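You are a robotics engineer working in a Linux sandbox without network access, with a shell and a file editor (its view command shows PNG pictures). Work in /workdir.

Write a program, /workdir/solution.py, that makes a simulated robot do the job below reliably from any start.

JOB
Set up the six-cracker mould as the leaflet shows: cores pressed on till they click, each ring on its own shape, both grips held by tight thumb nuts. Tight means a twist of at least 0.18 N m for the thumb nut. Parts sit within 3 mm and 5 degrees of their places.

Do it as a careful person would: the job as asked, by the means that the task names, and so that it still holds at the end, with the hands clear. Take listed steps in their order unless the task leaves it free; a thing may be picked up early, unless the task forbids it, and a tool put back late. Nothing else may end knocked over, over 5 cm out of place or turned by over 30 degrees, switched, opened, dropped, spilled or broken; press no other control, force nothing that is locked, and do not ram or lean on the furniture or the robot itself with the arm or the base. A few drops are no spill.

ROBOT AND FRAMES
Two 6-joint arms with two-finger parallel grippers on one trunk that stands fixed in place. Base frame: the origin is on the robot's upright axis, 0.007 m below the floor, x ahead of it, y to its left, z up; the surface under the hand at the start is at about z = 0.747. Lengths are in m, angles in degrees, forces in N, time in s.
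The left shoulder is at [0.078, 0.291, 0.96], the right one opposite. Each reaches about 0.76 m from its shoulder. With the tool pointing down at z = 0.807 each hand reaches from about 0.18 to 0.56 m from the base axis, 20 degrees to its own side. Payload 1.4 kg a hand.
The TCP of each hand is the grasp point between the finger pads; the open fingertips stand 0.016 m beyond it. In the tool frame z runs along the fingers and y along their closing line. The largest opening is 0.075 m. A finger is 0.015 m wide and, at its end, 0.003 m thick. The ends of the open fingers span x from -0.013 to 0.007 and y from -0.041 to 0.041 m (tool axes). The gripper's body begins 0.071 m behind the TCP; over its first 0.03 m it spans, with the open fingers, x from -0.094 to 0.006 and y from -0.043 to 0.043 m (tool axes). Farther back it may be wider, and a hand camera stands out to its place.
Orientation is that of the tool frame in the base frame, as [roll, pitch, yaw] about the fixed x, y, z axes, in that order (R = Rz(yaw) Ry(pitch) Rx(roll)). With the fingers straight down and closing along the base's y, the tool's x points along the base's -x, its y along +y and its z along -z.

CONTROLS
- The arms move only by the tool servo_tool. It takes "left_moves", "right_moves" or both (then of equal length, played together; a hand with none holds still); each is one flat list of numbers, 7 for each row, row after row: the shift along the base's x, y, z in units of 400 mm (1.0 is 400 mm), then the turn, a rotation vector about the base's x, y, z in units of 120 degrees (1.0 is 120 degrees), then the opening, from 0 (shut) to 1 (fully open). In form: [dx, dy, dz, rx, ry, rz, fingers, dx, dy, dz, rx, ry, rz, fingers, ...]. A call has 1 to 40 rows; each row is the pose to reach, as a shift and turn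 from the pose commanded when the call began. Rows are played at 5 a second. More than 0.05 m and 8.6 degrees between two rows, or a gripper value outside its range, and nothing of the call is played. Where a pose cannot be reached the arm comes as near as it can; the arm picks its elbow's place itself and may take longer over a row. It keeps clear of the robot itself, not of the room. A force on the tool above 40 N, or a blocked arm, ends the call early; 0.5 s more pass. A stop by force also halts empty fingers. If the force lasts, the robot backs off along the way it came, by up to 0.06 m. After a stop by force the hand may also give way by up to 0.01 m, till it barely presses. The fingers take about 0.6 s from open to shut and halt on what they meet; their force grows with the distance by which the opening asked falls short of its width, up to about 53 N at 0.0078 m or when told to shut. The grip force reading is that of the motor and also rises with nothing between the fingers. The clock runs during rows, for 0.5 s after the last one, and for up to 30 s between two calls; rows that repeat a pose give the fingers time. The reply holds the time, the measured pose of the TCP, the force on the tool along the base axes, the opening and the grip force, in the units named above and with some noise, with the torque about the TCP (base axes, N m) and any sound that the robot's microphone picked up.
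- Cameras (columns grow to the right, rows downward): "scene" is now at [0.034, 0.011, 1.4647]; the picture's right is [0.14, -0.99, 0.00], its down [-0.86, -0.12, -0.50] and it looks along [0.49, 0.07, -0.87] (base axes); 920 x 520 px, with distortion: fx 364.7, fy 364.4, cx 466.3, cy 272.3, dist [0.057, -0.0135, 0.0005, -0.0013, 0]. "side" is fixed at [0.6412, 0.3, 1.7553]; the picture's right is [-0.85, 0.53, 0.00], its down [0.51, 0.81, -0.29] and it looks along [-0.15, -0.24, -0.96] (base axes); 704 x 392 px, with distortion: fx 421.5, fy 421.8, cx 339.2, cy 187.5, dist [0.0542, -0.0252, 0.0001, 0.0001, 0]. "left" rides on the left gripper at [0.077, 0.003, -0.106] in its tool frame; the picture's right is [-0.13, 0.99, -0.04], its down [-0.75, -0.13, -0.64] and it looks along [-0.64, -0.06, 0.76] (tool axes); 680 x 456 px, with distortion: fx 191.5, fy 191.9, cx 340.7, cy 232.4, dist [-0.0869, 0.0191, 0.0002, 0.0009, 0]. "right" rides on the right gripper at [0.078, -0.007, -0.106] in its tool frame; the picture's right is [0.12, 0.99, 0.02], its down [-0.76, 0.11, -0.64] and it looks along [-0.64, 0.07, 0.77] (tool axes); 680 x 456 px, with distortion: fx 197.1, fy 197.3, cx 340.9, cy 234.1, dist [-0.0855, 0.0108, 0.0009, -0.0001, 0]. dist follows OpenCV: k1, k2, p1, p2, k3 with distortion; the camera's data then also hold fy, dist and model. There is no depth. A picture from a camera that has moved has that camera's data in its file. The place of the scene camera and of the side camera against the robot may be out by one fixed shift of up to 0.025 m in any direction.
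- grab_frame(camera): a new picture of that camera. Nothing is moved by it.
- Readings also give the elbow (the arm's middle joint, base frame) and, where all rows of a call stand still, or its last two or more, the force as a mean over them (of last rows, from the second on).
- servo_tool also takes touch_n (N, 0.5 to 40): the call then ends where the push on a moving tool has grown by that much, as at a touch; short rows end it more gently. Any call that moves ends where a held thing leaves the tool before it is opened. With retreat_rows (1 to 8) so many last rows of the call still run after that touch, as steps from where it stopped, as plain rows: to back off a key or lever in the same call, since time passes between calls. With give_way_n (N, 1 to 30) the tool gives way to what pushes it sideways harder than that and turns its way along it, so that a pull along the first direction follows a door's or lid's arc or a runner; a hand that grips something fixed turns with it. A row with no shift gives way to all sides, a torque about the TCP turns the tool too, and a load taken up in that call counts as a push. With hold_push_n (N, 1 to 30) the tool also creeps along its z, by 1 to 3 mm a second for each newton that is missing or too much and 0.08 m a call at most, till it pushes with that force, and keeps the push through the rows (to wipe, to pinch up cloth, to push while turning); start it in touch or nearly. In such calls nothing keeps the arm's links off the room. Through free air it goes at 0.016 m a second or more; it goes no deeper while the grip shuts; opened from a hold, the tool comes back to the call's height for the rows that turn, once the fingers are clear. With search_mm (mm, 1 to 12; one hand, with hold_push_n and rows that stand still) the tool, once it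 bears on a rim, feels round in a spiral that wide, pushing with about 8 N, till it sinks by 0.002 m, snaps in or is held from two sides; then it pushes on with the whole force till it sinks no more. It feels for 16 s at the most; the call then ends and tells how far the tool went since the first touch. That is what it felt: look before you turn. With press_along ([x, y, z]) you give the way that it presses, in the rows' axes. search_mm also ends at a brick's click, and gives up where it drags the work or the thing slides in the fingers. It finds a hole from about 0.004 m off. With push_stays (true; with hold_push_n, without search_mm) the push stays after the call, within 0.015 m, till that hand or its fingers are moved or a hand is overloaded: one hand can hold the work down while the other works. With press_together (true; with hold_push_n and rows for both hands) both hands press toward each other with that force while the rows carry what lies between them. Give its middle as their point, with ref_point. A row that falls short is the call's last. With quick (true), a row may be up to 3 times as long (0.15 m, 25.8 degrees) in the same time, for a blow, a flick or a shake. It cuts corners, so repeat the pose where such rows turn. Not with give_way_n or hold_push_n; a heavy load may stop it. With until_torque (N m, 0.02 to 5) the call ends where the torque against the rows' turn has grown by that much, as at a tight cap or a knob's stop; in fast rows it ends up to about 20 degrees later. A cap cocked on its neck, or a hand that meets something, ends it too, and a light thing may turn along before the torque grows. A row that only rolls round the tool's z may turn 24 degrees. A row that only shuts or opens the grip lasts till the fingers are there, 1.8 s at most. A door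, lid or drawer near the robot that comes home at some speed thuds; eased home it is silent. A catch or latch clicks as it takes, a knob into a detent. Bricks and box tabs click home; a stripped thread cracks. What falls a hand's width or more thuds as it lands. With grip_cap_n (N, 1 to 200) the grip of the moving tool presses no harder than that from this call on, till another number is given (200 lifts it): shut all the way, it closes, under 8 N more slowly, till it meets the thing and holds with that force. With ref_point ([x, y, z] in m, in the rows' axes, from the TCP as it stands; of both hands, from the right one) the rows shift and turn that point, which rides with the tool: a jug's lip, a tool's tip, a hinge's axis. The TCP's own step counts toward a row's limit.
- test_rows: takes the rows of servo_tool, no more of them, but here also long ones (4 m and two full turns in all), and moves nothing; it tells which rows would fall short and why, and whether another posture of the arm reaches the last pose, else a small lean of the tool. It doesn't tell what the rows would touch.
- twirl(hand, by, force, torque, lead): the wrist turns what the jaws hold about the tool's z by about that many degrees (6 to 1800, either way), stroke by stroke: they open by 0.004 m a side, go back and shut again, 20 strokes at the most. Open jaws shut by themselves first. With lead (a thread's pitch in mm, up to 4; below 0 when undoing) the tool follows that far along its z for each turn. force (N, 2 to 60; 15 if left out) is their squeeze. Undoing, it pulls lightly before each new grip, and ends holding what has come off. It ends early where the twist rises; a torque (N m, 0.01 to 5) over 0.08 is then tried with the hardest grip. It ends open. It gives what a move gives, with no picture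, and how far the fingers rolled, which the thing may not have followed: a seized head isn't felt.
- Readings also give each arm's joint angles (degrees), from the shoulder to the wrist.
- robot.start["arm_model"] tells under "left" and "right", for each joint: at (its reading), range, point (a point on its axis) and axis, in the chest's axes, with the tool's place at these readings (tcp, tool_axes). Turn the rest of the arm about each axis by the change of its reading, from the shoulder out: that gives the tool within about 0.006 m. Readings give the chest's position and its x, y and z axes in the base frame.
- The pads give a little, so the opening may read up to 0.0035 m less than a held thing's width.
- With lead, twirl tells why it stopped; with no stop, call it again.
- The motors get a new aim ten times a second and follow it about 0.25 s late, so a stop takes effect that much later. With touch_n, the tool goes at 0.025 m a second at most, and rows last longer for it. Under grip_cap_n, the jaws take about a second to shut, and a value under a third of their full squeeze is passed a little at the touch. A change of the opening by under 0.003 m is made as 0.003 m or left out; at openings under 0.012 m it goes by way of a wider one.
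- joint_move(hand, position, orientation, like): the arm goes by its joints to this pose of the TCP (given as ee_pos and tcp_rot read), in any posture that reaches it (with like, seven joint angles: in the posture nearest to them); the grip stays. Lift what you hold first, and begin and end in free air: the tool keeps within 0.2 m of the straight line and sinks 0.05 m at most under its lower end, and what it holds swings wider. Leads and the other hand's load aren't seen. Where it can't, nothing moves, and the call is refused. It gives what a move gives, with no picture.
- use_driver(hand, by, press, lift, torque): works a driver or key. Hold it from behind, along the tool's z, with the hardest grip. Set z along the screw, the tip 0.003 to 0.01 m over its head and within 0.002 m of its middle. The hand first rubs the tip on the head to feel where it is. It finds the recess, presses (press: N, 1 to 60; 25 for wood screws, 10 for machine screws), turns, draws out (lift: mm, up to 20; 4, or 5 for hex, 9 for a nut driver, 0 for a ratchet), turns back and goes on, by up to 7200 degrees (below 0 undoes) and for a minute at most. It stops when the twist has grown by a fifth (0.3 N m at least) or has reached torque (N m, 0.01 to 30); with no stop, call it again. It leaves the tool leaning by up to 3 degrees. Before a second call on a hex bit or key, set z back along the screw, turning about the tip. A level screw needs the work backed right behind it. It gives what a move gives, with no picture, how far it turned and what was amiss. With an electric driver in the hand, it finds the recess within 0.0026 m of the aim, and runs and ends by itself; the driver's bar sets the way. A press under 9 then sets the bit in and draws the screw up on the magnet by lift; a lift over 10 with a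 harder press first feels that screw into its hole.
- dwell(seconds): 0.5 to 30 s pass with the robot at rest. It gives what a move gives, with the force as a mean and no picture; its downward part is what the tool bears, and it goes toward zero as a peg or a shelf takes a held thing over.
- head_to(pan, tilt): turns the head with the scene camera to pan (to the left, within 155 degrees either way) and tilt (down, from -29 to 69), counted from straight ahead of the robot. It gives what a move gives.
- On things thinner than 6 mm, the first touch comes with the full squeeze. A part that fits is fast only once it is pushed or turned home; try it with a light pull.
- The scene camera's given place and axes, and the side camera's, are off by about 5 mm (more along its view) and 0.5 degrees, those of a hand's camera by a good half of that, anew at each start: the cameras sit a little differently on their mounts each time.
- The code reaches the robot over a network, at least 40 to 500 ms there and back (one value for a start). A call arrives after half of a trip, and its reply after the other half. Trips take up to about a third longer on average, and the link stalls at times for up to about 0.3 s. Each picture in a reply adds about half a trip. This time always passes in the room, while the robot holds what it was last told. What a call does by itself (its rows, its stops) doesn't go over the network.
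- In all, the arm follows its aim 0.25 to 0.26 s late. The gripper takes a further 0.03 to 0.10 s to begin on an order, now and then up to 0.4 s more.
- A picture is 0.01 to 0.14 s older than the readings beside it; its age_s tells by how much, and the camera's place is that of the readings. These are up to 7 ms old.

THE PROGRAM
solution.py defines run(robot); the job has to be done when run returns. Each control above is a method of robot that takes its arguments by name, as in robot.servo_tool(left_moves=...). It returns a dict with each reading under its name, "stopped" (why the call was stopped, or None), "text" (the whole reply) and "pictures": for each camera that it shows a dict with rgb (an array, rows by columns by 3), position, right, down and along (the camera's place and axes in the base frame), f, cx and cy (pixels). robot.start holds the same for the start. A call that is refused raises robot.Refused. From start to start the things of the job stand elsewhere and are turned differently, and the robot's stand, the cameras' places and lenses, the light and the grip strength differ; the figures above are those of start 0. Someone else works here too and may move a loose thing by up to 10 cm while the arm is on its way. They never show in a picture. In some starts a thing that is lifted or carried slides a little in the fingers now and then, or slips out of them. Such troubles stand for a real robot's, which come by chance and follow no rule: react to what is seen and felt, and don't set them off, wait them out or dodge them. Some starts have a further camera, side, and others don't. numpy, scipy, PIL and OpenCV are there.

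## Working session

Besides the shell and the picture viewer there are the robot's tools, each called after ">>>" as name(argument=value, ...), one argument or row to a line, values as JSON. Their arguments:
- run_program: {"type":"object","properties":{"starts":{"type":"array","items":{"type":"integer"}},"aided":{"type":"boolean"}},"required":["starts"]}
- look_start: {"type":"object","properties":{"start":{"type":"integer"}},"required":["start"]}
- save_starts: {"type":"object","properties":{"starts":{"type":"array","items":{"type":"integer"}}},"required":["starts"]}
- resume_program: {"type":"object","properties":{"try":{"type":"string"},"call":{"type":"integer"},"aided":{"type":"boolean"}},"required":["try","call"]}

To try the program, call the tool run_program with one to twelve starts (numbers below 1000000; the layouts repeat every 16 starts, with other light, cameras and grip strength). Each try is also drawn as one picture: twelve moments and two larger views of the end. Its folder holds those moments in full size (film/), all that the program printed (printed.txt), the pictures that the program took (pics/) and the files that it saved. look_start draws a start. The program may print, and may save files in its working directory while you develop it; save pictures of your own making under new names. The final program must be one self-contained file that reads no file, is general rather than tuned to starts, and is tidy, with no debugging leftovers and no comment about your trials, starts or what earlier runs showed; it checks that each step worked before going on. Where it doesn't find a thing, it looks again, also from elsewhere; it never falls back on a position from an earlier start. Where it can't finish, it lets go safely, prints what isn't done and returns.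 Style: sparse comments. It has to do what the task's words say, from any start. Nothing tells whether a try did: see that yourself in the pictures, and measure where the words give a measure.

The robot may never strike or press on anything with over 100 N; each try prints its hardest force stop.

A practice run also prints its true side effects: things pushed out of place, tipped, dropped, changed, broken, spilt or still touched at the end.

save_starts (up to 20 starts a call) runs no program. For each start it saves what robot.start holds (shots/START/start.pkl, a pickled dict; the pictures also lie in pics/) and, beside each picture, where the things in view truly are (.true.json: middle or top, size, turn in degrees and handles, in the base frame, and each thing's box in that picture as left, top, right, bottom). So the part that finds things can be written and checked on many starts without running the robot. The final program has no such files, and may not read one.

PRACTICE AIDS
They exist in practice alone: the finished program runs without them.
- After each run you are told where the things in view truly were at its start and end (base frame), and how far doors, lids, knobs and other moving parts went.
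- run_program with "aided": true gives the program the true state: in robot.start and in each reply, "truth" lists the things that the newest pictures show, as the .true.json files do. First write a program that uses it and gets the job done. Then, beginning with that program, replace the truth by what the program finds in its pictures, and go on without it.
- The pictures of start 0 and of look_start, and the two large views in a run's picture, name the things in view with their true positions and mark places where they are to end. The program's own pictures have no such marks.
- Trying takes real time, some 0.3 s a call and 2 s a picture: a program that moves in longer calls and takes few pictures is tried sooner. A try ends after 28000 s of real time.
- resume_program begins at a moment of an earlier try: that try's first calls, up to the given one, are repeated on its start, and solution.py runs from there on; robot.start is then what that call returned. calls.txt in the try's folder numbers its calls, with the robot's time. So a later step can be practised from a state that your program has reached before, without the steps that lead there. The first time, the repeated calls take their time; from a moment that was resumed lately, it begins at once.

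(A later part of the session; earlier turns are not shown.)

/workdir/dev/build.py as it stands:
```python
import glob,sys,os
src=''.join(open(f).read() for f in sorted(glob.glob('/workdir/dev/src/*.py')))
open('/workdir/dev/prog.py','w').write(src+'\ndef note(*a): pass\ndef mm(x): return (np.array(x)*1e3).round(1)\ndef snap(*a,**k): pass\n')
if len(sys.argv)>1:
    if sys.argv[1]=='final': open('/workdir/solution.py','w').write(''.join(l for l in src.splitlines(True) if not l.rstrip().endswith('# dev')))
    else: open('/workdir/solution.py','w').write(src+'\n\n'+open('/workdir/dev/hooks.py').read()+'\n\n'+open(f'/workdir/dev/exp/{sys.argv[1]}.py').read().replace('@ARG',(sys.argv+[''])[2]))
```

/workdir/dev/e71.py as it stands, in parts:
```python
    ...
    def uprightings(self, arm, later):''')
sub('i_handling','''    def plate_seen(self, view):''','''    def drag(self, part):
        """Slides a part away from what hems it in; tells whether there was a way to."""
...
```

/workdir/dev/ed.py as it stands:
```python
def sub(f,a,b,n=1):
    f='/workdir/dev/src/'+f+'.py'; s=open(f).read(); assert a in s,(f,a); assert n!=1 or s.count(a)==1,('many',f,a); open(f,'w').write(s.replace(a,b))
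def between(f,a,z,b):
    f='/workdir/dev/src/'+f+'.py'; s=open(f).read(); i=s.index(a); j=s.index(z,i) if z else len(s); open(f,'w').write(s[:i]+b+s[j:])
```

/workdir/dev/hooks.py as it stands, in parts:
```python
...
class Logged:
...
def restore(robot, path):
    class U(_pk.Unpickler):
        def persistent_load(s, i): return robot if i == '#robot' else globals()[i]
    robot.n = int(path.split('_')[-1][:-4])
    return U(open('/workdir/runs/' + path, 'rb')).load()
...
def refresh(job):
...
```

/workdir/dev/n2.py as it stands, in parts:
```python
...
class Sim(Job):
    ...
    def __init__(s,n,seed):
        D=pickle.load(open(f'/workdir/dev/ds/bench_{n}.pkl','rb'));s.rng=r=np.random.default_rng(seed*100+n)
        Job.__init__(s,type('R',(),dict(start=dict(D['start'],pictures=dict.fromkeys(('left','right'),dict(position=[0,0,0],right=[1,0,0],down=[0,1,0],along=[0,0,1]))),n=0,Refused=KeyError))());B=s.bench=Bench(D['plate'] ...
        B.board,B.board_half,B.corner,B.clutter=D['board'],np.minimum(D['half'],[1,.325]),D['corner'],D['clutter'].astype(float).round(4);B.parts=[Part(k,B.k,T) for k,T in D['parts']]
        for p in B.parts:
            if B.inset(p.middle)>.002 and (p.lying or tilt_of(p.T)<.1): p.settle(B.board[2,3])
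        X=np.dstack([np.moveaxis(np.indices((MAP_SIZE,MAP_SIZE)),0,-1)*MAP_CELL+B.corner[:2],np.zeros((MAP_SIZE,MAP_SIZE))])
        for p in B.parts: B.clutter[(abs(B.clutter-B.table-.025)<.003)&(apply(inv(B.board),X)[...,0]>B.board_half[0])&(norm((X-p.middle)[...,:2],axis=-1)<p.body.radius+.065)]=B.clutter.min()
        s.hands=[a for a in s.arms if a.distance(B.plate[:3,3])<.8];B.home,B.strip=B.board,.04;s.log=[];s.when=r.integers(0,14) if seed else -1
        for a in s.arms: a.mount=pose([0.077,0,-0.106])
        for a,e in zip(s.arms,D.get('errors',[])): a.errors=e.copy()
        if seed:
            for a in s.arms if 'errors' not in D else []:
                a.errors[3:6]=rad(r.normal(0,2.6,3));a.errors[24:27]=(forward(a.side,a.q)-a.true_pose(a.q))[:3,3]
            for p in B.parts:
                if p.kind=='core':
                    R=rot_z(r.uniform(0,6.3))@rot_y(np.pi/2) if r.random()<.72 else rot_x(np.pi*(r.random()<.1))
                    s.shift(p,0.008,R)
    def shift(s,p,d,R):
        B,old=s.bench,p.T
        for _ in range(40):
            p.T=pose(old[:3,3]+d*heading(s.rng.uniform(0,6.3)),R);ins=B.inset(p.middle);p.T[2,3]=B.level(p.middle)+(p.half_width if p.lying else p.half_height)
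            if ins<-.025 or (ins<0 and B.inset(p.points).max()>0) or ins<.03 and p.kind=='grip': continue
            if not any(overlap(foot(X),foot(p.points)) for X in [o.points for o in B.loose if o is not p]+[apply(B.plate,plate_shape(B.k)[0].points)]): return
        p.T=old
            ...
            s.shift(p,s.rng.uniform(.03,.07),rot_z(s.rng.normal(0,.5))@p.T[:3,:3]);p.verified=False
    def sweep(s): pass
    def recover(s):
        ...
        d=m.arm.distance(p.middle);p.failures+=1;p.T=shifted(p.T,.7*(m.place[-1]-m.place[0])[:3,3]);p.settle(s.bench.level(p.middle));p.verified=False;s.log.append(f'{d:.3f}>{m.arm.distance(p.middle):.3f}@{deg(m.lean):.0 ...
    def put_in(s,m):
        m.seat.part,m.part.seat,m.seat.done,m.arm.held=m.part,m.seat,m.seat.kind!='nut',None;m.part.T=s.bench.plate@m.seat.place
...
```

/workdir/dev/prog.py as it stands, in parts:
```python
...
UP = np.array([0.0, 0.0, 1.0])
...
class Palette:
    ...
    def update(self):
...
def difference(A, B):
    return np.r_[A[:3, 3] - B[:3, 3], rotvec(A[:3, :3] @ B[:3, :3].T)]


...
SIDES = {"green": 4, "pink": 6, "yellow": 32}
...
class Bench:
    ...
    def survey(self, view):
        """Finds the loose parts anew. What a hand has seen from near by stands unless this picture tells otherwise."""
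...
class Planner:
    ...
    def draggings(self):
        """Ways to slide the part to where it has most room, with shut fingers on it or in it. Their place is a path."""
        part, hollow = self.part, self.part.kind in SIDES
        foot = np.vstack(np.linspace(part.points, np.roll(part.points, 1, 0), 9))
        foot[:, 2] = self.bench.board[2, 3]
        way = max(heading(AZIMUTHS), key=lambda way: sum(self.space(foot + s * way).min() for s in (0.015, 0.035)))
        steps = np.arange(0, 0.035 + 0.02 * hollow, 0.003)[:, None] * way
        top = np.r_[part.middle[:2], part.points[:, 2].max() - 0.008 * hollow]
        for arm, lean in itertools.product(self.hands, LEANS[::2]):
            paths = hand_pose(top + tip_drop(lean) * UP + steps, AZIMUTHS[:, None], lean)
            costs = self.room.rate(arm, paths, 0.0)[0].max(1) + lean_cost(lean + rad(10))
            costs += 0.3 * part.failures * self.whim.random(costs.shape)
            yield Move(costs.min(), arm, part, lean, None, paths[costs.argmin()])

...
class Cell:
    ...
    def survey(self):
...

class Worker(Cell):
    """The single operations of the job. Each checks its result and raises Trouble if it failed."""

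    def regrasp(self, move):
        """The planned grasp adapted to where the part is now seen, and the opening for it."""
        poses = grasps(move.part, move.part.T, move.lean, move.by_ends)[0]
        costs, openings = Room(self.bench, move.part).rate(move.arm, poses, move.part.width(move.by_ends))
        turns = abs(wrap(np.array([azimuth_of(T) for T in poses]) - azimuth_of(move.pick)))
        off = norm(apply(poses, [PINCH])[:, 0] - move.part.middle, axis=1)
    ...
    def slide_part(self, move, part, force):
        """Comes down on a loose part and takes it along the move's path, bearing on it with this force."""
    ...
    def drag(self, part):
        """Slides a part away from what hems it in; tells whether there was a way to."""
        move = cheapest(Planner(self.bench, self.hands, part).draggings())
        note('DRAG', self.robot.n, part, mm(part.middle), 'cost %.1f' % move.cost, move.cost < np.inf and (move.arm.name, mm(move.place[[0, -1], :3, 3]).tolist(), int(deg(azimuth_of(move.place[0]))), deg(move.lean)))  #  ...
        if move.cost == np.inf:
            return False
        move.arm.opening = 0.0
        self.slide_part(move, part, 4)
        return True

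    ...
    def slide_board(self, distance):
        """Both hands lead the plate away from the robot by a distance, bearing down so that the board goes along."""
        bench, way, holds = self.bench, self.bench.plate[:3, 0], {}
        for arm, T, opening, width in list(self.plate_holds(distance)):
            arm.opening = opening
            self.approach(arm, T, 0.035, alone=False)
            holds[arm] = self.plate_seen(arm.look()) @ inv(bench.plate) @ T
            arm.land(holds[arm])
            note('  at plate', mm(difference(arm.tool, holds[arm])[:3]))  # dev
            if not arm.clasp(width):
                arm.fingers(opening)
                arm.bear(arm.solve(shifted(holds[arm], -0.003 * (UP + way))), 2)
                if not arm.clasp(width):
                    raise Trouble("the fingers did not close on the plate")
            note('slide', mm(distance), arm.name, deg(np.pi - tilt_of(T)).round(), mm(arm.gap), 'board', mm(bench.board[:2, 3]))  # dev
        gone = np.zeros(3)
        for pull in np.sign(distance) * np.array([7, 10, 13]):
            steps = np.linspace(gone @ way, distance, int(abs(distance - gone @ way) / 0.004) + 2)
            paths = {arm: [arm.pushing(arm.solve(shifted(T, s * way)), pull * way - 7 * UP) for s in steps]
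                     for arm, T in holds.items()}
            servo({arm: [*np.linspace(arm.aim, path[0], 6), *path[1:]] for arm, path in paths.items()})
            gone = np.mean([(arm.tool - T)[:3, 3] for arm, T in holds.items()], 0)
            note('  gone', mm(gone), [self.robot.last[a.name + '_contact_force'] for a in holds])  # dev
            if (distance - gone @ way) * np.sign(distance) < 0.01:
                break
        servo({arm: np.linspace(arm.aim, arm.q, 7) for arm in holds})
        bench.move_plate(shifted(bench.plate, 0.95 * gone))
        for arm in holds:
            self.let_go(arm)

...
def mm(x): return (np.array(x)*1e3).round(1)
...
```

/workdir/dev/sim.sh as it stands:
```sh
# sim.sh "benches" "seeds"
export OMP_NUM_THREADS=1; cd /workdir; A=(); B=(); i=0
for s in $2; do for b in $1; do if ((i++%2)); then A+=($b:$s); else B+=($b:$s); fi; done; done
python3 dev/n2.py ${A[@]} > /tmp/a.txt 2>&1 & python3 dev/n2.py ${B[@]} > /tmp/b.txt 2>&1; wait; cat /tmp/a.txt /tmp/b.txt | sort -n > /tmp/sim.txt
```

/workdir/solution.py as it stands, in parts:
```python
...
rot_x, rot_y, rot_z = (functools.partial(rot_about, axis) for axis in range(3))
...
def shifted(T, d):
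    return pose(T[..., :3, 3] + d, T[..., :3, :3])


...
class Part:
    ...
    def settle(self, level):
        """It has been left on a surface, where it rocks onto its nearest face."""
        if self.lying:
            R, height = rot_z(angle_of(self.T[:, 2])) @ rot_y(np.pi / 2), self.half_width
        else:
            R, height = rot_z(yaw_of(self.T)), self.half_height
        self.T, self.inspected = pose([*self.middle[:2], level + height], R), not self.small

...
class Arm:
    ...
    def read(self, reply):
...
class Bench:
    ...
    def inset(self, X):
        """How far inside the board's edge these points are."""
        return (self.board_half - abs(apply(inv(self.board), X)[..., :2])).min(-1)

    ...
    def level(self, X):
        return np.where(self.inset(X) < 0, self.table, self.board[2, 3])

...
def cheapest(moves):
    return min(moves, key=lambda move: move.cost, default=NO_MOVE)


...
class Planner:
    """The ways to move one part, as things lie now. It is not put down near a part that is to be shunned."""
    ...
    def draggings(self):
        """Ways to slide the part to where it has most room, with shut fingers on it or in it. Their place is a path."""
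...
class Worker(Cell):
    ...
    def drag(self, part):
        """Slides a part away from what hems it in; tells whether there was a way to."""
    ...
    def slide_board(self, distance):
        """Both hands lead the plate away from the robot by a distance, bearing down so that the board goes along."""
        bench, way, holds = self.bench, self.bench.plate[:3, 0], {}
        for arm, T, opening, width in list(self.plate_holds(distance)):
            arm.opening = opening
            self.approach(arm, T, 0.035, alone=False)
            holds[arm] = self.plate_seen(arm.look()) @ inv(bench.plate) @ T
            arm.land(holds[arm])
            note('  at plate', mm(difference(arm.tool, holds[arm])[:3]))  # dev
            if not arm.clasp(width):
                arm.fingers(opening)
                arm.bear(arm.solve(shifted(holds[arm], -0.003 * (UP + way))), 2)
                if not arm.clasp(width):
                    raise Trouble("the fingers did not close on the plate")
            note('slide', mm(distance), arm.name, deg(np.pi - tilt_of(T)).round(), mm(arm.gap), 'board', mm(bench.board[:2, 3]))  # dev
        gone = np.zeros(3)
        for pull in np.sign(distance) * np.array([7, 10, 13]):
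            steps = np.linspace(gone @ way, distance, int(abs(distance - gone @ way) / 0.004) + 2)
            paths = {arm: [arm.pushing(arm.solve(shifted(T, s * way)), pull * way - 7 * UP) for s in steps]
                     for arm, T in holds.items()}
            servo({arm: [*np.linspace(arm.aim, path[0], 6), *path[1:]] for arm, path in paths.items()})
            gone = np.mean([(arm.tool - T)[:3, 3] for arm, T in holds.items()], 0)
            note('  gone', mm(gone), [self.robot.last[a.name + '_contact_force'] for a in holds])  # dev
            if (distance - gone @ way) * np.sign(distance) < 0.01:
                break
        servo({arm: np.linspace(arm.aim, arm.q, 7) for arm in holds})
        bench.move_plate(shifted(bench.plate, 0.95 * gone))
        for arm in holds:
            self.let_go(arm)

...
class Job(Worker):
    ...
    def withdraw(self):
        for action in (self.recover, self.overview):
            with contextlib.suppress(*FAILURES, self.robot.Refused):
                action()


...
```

```bash
cd /workdir && cat > dev/e72.py <<'EOF'
from ed import *
sub('i_handling','self.slide_part(move, part, 4)','self.slide_part(move, part, 2 if part.kind in SIDES else 7)')
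sub('g_plan','np.arange(0, 0.035 + 0.02 * hollow, 0.003)','np.arange(0, 0.04 + 0.015 * hollow, 0.003)')
sub('i_handling','''        for pull in np.sign(distance) * np.array([7, 10, 13]):''','''        for pull in np.sign(distance) * (SLIDE_PULL + np.array([0, 3, 6])):''')
sub('i_handling','pull * way - 7 * UP)','pull * way - SLIDE_LOAD * UP)')
sub('i_handling','''class Worker(Cell):''','''SLIDE_LOAD, SLIDE_PULL = 7, 7  # of each hand on the plate


class Worker(Cell):''')
EOF
python3 dev/e72.py; cat > dev/exp/load.py <<'EOF'
def run(robot):
    robot = Logged(robot, pics=True); opt = eval("""@ARG""")
    job = restore(robot, opt['state']); refresh(job); B = job.bench; job.arms[1].twin, job.arms[0].twin = job.arms
    for load, pull in opt['tests']:
        globals().update(SLIDE_LOAD=load, SLIDE_PULL=pull)
        for d in (-opt['d'], None):
            b0, p0, n = B.board.copy(), B.plate.copy(), robot.n
            job.slide_board(d or B.drawn + 0.005); job.survey(); job.survey()
            print(load, pull, 'plate', mm(difference(B.plate, p0))[[0, 1, 5]], 'board', mm(difference(B.board, b0))[[0, 1, 5]])
EOF
python3 dev/build.py load "{'state':'047_start150/state_132.pkl','d':0.11,'tests':[(11,8),(14,10),(9,7)]}"
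```

```text
(no output)
```

>>> resume_program(
  try="047_start150",
  call=132,
  aided=true,
)

```text
start 150: the program ran to its end; ended at 494 s after 121 calls; force stops 0; side effects: none; picture: runs/049_start150/film.png
truly, at the start (base frame, m): round ring middle [0.696, 0.31, 0.76], turned -23.0 degrees; six-sided ring middle [0.636, -0.218, 0.76], turned -76.0 degrees; square ring middle [0.463, 0.271, 0.76], turned -60.0 degrees; round ring middle [0.583, 0.294, 0.76], turned -171.0 degrees; six-sided ring middle [0.513, -0.242, 0.76], turned -154.0 degrees; square ring middle [0.721, -0.154, 0.76], turned -98.0 degrees; wooden grip middle [0.488, 0.125, 0.76], turned -113.0 degrees; wooden grip middle [0.502, -0.054, 0.76], turned 114.0 degrees; mould core middle [0.381, 0.198, 0.759], turned 108.0 degrees; mould core middle [0.385, 0.132, 0.759], turned 9.0 degrees; mould core middle [0.413, 0.08, 0.763], turned -142.0 degrees; mould core middle [0.428, -0.01, 0.763], turned 91.0 degrees; mould core middle [0.447, -0.06, 0.763], turned -136.0 degrees; mould core middle [0.446, -0.114, 0.763], turned 116.0 degrees; thumb nut middle [0.378, 0.283, 0.758], turned 103.0 degrees; thumb nut middle [0.442, -0.204, 0.758], turned 163.0 degrees
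truly, at the end (base frame, m): round ring middle [0.689, 0.317, 0.76], turned -23.0 degrees; six-sided ring middle [0.63, -0.211, 0.76], turned -76.0 degrees; square ring middle [0.457, 0.277, 0.76], turned -59.0 degrees; round ring middle [0.577, 0.3, 0.76], turned -171.0 degrees; six-sided ring middle [0.508, -0.235, 0.76], turned -154.0 degrees; square ring middle [0.715, -0.147, 0.76], turned -98.0 degrees; wooden grip middle [0.474, 0.13, 0.76], turned -102.0 degrees; wooden grip middle [0.495, -0.048, 0.76], turned 112.0 degrees; mould core middle [0.52, 0.246, 0.763], turned -90.0 degrees; mould core middle [0.424, 0.187, 0.763], turned -151.0 degrees; mould core middle [0.408, 0.086, 0.763], turned -142.0 degrees; mould core middle [0.423, -0.004, 0.763], turned 91.0 degrees; mould core middle [0.442, -0.054, 0.763], turned -136.0 degrees; mould core middle [0.461, -0.129, 0.763], turned 96.0 degrees; thumb nut middle [0.372, 0.289, 0.758], turned 103.0 degrees; thumb nut middle [0.437, -0.198, 0.758], turned 164.0 degrees
11 8 plate [-102.5   -8.4    3.5] board [-83.2  -7.3   8.9]
11 8 plate [87.4  7.4 -2.1] board [87.3  7.8 -3.9]
14 10 plate [-104.4   -7.8   14.1] board [-99.5  -8.4  13. ]
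14 10 plate [ 91.5  11.8 -15.1] board [ 91.4  12.6 -16.1]
9 7 plate [-103.4   -8.6    4. ] board [-92.   -7.9   0.7]
9 7 plate [89.3  9.9  3.5] board [89.   9.8  1. ]
```

```bash
cd /workdir && grep gone runs/049_start150/notes.txt; python3 dev/build.py load "{'state':'047_start150/state_132.pkl','d':0.11,'tests':[(14,10)]}"; for r in 042_start137 042_start143 041_start123; do grep -B8 -m1 "^slide" runs/$r/notes.txt | grep STATE; ls runs/$r | grep state | tr '\n' ' '; echo; done;  grep -B3 "^slide [0-9]" runs/047_start150/notes.txt | head -4; grep STATE runs/047_start150/notes.txt | tail -2
```

```text
  gone [-111.4  -10.6   -6.4] [[11.7, -0.3, 5.8], [9.8, 1.0, 8.9]]
  gone [77.9  6.8 -3.4] [[-13.7, 0.0, 15.1], [-10.5, -1.6, 12.0]]
  gone [87.7  8.6 -3. ] [[-9.3, -0.6, 8.5], [-11.8, -3.0, 8.4]]
  gone [-114.5  -11.    -7.3] [[10.3, 0.7, 9.9], [10.6, 1.4, 11.8]]
  gone [91.3 12.8 -4. ] [[-13.6, 1.3, 14.6], [-16.1, -4.3, 15.4]]
  gone [-110.9  -10.9   -5.2] [[10.5, 0.9, 5.2], [9.5, 1.3, 7.1]]
  gone [90.5 10.5 -3.3] [[-12.6, 0.1, 10.7], [-13.3, -2.0, 11.1]]
STATE 132 0 0 0 0

STATE 153 0 0 0 0

STATE 87 0 0 0 0

plate [-0.4 -0.3  0.   0.   0.  -4.8] 0.8
snap failed need at least one array to concatenate
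  at plate [-0.6  0.5 -0.4]
slide 74.6 left 45.0 34.3 board [498.9  38.4]
STATE 648 6 6 2 1
STATE 686 6 6 2 1
```

>>> resume_program(
  try="047_start150",
  call=132,
  aided=true,
)

```text
start 150: the program ran to its end; ended at 312 s after 40 calls; force stops 0; side effects: none; picture: runs/050_start150/film.png
truly, at the start (base frame, m): round ring middle [0.696, 0.31, 0.76], turned -23.0 degrees; six-sided ring middle [0.636, -0.218, 0.76], turned -76.0 degrees; square ring middle [0.463, 0.271, 0.76], turned -60.0 degrees; round ring middle [0.583, 0.294, 0.76], turned -171.0 degrees; six-sided ring middle [0.513, -0.242, 0.76], turned -154.0 degrees; square ring middle [0.721, -0.154, 0.76], turned -98.0 degrees; wooden grip middle [0.488, 0.125, 0.76], turned -113.0 degrees; wooden grip middle [0.502, -0.054, 0.76], turned 114.0 degrees; mould core middle [0.381, 0.198, 0.759], turned 108.0 degrees; mould core middle [0.385, 0.132, 0.759], turned 9.0 degrees; mould core middle [0.413, 0.08, 0.763], turned -142.0 degrees; mould core middle [0.428, -0.01, 0.763], turned 91.0 degrees; mould core middle [0.447, -0.06, 0.763], turned -136.0 degrees; mould core middle [0.446, -0.114, 0.763], turned 116.0 degrees; thumb nut middle [0.378, 0.283, 0.758], turned 103.0 degrees; thumb nut middle [0.442, -0.204, 0.758], turned 163.0 degrees
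truly, at the end (base frame, m): round ring middle [0.69, 0.311, 0.76], turned -21.0 degrees; six-sided ring middle [0.643, -0.218, 0.76], turned -75.0 degrees; square ring middle [0.459, 0.266, 0.76], turned -58.0 degrees; round ring middle [0.578, 0.292, 0.76], turned -170.0 degrees; six-sided ring middle [0.521, -0.245, 0.76], turned -153.0 degrees; square ring middle [0.727, -0.153, 0.76], turned -97.0 degrees; wooden grip middle [0.487, 0.121, 0.76], turned -112.0 degrees; wooden grip middle [0.506, -0.058, 0.76], turned 116.0 degrees; mould core middle [0.523, 0.236, 0.763], turned -89.0 degrees; mould core middle [0.428, 0.175, 0.763], turned -150.0 degrees; mould core middle [0.414, 0.074, 0.763], turned -141.0 degrees; mould core middle [0.431, -0.016, 0.763], turned 93.0 degrees; mould core middle [0.451, -0.065, 0.763], turned -135.0 degrees; mould core middle [0.472, -0.14, 0.763], turned 97.0 degrees; thumb nut middle [0.374, 0.277, 0.758], turned 104.0 degrees; thumb nut middle [0.449, -0.209, 0.758], turned 165.0 degrees
14 10 plate [-103.9   -8.4    6. ] board [-94.   -8.3   2.2]
14 10 plate [94.4  7.2 23. ] board [94.6  5.9 21.6]
```

```bash
cd /workdir && cat > dev/e73.py <<'EOF'
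from ed import *
sub('i_handling','''SLIDE_LOAD, SLIDE_PULL = 7, 7  # of each hand on the plate


class Worker(Cell):''','''class Worker(Cell):''')
sub('i_handling','''        gone = np.zeros(3)
        for pull in np.sign(distance) * (SLIDE_PULL + np.array([0, 3, 6])):''','''        gone = np.zeros(3)
        load, pulls = (14, (-10, -13, -16)) if distance < 0 else (7, (7, 10, 13))
        for pull in pulls:''')
sub('i_handling','pull * way - SLIDE_LOAD * UP)','pull * way - load * UP)')
sub('j_job','''        for action in (self.recover, self.overview):''','''        for action in [self.recover, self.put_back] * bool(self.bench) + [self.recover, self.overview]:''')
s=open('/workdir/dev/n2.py').read()
s=s.replace('''    def put_in(s,m):''','''    def drag(s,p):
        m=cheapest(Planner(s.bench,s.hands,p).draggings());s.log.append(f'DRAG-{p.kind}{m.cost:.1f}')
        if m.cost==np.inf: return False
        p.failures+=1;p.T=shifted(p.T,.45*(m.place[-1]-m.place[0])[:3,3]);p.settle(s.bench.level(p.middle));p.verified=False;return True
    def put_in(s,m):''')
s=s.replace('''    def sweep(s): pass''','''        if s.wild and s.rng.random()<.3 and s.bench.loose:
            c=s.bench.loose;p=c[s.rng.integers(len(c))];old=p.T
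            s.shift(p,s.rng.uniform(.03,.1),rot_z(s.rng.normal(0,.3))@p.T[:3,:3]);p.verified=False
            if s.bench.inset(p.middle)<.01: p.T=old
    def sweep(s): pass''')
s=s.replace("s.log=[];","s.log=[];s.wild=seed>9;")
open('/workdir/dev/n2.py','w').write(s)
EOF
python3 dev/e73.py && python3 dev/build.py && cp dev/final_v13.py solution.py && time bash dev/sim.sh "164 165 134 167 168 137 106 171 173 174 143 112 177 178 179" "10 11 12 13 14 15 16 17"; grep -c " ok " /tmp/sim.txt; grep -v -E "^[0-9:]+ ok [0-9]+s  " /tmp/sim.txt | cut -c1-330; grep -o "DRAG-[a-z]*[0-9.inf]*" /tmp/sim.txt | tr '\n' ' '
```

```text
120
DRAG-grip0.0 DRAG-grip0.0 DRAG-grip0.0 DRAG-core0.0 DRAG-grip0.0 DRAG-grip0.0 
real	7m47.004s
user	15m7.788s
sys	0m7.788s
```

```bash
cd /workdir && python3 dev/build.py full "{'limit':2000,'troubles':3,'state':'047_start184/state_627.pkl'}"
```

```text
(no output)
```

>>> resume_program(
  try="047_start184",
  call=627,
  aided=true,
)

```text
start 184: the program ran to its end; ended at 1940 s after 371 calls; force stops 0; side effects: none; picture: runs/051_start184/film.png
truly, at the start (base frame, m): round ring middle [0.728, 0.065, 0.763], turned -46.0 degrees; six-sided ring middle [0.63, -0.36, 0.763], turned -85.0 degrees; square ring middle [0.581, 0.121, 0.763], turned 152.0 degrees; round ring middle [0.508, -0.363, 0.763], turned 65.0 degrees; six-sided ring middle [0.653, 0.072, 0.763], turned 95.0 degrees; square ring middle [0.694, -0.394, 0.763], turned 58.0 degrees; wooden grip middle [0.515, -0.062, 0.763], turned 98.0 degrees; wooden grip middle [0.514, -0.244, 0.763], turned 91.0 degrees; mould core middle [0.421, -0.003, 0.753], turned -99.0 degrees; mould core middle [0.405, -0.082, 0.753], turned 113.0 degrees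; mould core middle [0.435, -0.131, 0.762], turned 28.0 degrees; mould core middle [0.478, -0.139, 0.766], turned 131.0 degrees; mould core middle [0.481, -0.26, 0.762], turned 22.0 degrees; mould core middle [0.45, -0.307, 0.762], turned 28.0 degrees; thumb nut middle [0.427, 0.056, 0.754], turned -147.0 degrees; thumb nut middle [0.44, -0.378, 0.761], turned -8.0 degrees
truly, at the end (base frame, m): round ring middle [0.614, -0.069, 0.779], turned -81.0 degrees; six-sided ring middle [0.608, -0.145, 0.779], turned -94.0 degrees; square ring middle [0.691, -0.075, 0.778], turned 86.0 degrees; round ring middle [0.68, -0.226, 0.778], turned 85.0 degrees; six-sided ring middle [0.685, -0.151, 0.778], turned 25.0 degrees; square ring middle [0.602, -0.221, 0.779], turned 86.0 degrees; wooden grip middle [0.658, -0.006, 0.778], turned 176.0 degrees; wooden grip middle [0.636, -0.289, 0.778], turned -4.0 degrees; mould core middle [0.692, -0.075, 0.788], turned 88.0 degrees; mould core middle [0.614, -0.069, 0.788], turned -168.0 degrees; mould core middle [0.603, -0.22, 0.788], turned -135.0 degrees; mould core middle [0.608, -0.145, 0.788], turned 132.0 degrees; mould core middle [0.686, -0.151, 0.788], turned -72.0 degrees; mould core middle [0.68, -0.226, 0.788], turned -163.0 degrees; thumb nut middle [0.658, -0.007, 0.795], turned -3.0 degrees; thumb nut middle [0.636, -0.289, 0.795], turned 77.0 degrees
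```

```bash
cd /workdir; grep -E "DRAG|borne|swept|MOVE|TROUBLE|twists|gone|drawn at|END" runs/051_start184/notes.txt | cut -c1-170; python3 dev/build.py final && python3 dev/lint.py; md5sum solution.py; wc solution.py; awk 'length>120' solution.py; diff dev/final_v13.py solution.py | grep -c '^[<>]'
```

```text
MOVE 629 grip [ 425.9 -209.8  763.6] tilt 0 cost inf False
DRAG 629 grip [ 425.9 -209.8  763.6] cost 0.1 ('right', [[426.1, -210.1, 789.3], [388.4, -200.0, 789.3]], -240, np.float64(10.0))
  borne [ 0.1  1.4 -1.4] [3.0, 1.1, 7.8]
  swept [11.8 -1.4 -1.5] [3.7, -0.1, 2.5]
MOVE 637 grip [ 405.9 -205.5  763.7] tilt 0 cost 0.4 ('right', 20, 86, 'right grip', [522.6, -282.3, 789.1], -4, 20)
MOVE 664 nut [ 323.9 -370.6  762.8] tilt 0 cost 0.3 ('right', 15, -11, 'right nut', [520.8, -282.3, 811.7], -4, 15)
  twists [0.   0.33 0.44] 0.08 []
MOVE 797 nut [395.4 145.4 761.6] tilt 0 cost 0.2 ('left', 25, -28, 'left nut', [544.4, 2.9, 811.4], -35, 25)
  twists [0.   0.09 0.12 0.22 0.31 0.45] 0.08 []
  gone [112.2  -6.6  -2.6] [[-15.0, 4.9, 5.6], [-14.4, 0.4, 8.8]]
drawn at end 1.2
END calls 998 t 1939.7 real 1468 cpu 12 not done: []
unused def run
unused name busy 2266
undefined {'trouble'}
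2423 lines; longest 120 over 140: 0
d9bcae6cc504866378f04454556fc802  solution.py
  2422  14921 122007 solution.py
96
```

```bash
cd /workdir && cp solution.py dev/final_v15.py && cp -r dev/src dev/src_v15 && diff dev/final_v13.py solution.py | grep '^>' | cut -c1-122
```

```text
>     def leaning(self):
>         return self.kind == "nut" and bool(0.5 <= self.T[2, 2] < 0.975)
> 
>     @property
>         if self.leaning:
>             return [self.T[:3, :3]]
>         if len(arms) == 1:
>             arms[0].twin.stand_by(reply)
>         self.twin, self.held, self.hold, self.sounds = None, None, None, []
>         self.twin.stand_by(reply)
> 
>     def stand_by(self, reply):
>         """A stop of the other arm sets this one's aim, too, to where it stands."""
>         if reply["stopped"]:
>             self.read(reply)
>             self.aim = self.q.copy()
>         leaning = close and part.kind == "nut" and not part.inspected and self.may_tilt(part, poses[0])
>         if leaning:
>             for score, T in [f for f in found if (abs(f[1][2, 2]) < 0.5) == lying][:3 if leaning else 1]:
>         askew = np.maximum(abs(poses[..., 2, 1]) - 0.2, 0)
>         costs = self.rate(arm, poses) + 0.3 * (1 - ahead) + 10 * askew
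>             leans = rad([-30, -20, -10] * self.part.leaning + [0, 10, 20, 30, 40] * bool(self.part.upright) + [45, 50])
>                     cost += lean_cost(np.pi - tilt_of(pick)) * (1 + 2 * self.part.leaning)
>                     moves.append(Move(cost + more, arm, self.part, lean, pick, place))
>     def draggings(self):
>         """Ways to slide the part to where it has most room, with shut fingers on it or in it. Their place is a path."""
>         part, hollow = self.part, self.part.kind in SIDES
>         foot = np.vstack(np.linspace(part.points, np.roll(part.points, 1, 0), 9))
>         foot[:, 2] = self.bench.board[2, 3]
>         way = max(heading(AZIMUTHS), key=lambda way: sum(self.space(foot + s * way).min() for s in (0.015, 0.035)))
>         steps = np.arange(0, 0.04 + 0.015 * hollow, 0.003)[:, None] * way
>         top = np.r_[part.middle[:2], part.points[:, 2].max() - 0.008 * hollow]
>         for arm, lean in itertools.product(self.hands, LEANS[::2]):
>             paths = hand_pose(top + tip_drop(lean) * UP + steps, AZIMUTHS[:, None], lean)
>             costs = self.room.rate(arm, paths, 0.0)[0].max(1) + lean_cost(lean + rad(10))
>             costs += 0.3 * part.failures * self.whim.random(costs.shape)
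>             yield Move(costs.min(), arm, part, lean, None, paths[costs.argmin()])
> 
>         self.arms[1].twin, self.arms[0].twin = self.arms
>         foot = min(part.middle[2] - part.half_height, apply(part.T, part.body.points)[:, 2].min())
>         rise = apply(arm.tool, FINGER[:2])[:, 2].min() - foot
>     def slide_part(self, move, part, force):
>         """Comes down on a loose part and takes it along the move's path, bearing on it with this force."""
>         arm, part.failures, part.verified, part.inspected = move.arm, part.failures + 1, False, not part.small
>         self.approach(arm, move.place[0], 0.045)
>         arm.land(move.place[0], 0.045)
>         if force:
>             arm.bear(arm.solve(move.place[0]), force)
>         servo({arm: arm.tracing(move.place, force)})
>         arm.rise(0.05)
> 
>         self.slide_part(move, ring, 0)
>         self.set_down(move.arm, move.pick)
>         return True
> 
>     def drag(self, part):
>         """Slides a part away from what hems it in; tells whether there was a way to."""
>         move = cheapest(Planner(self.bench, self.hands, part).draggings())
>         if move.cost == np.inf:
>             return False
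>         move.arm.opening = 0.0
>         self.slide_part(move, part, 2 if part.kind in SIDES else 7)
>                 arm.fingers(opening)
>                 arm.bear(arm.solve(shifted(holds[arm], -0.003 * (UP + way))), 2)
>                 if not arm.clasp(width):
>                     raise Trouble("the fingers did not close on the plate")
>         load, pulls = (14, (-10, -13, -16)) if distance < 0 else (7, (7, 10, 13))
>         for pull in pulls:
>             paths = {arm: [arm.pushing(arm.solve(shifted(T, s * way)), pull * way - load * UP) for s in steps]
>             level = part.upright and not part.leaning and not self.bench.over_plate(part.middle)
>             move = planner.to_seat(seats) if level else NO_MOVE
>             return self.make_room(part) or part.kind in SIDES and self.rake(part) or self.drag(part)
>                 self.busy.failures, self.busy.inspected = self.busy.failures + 1, not self.busy.small
>             self.slide_board(self.bench.drawn + 0.005)
>         for action in [self.recover, self.put_back] * bool(self.bench) + [self.recover, self.overview]:
```

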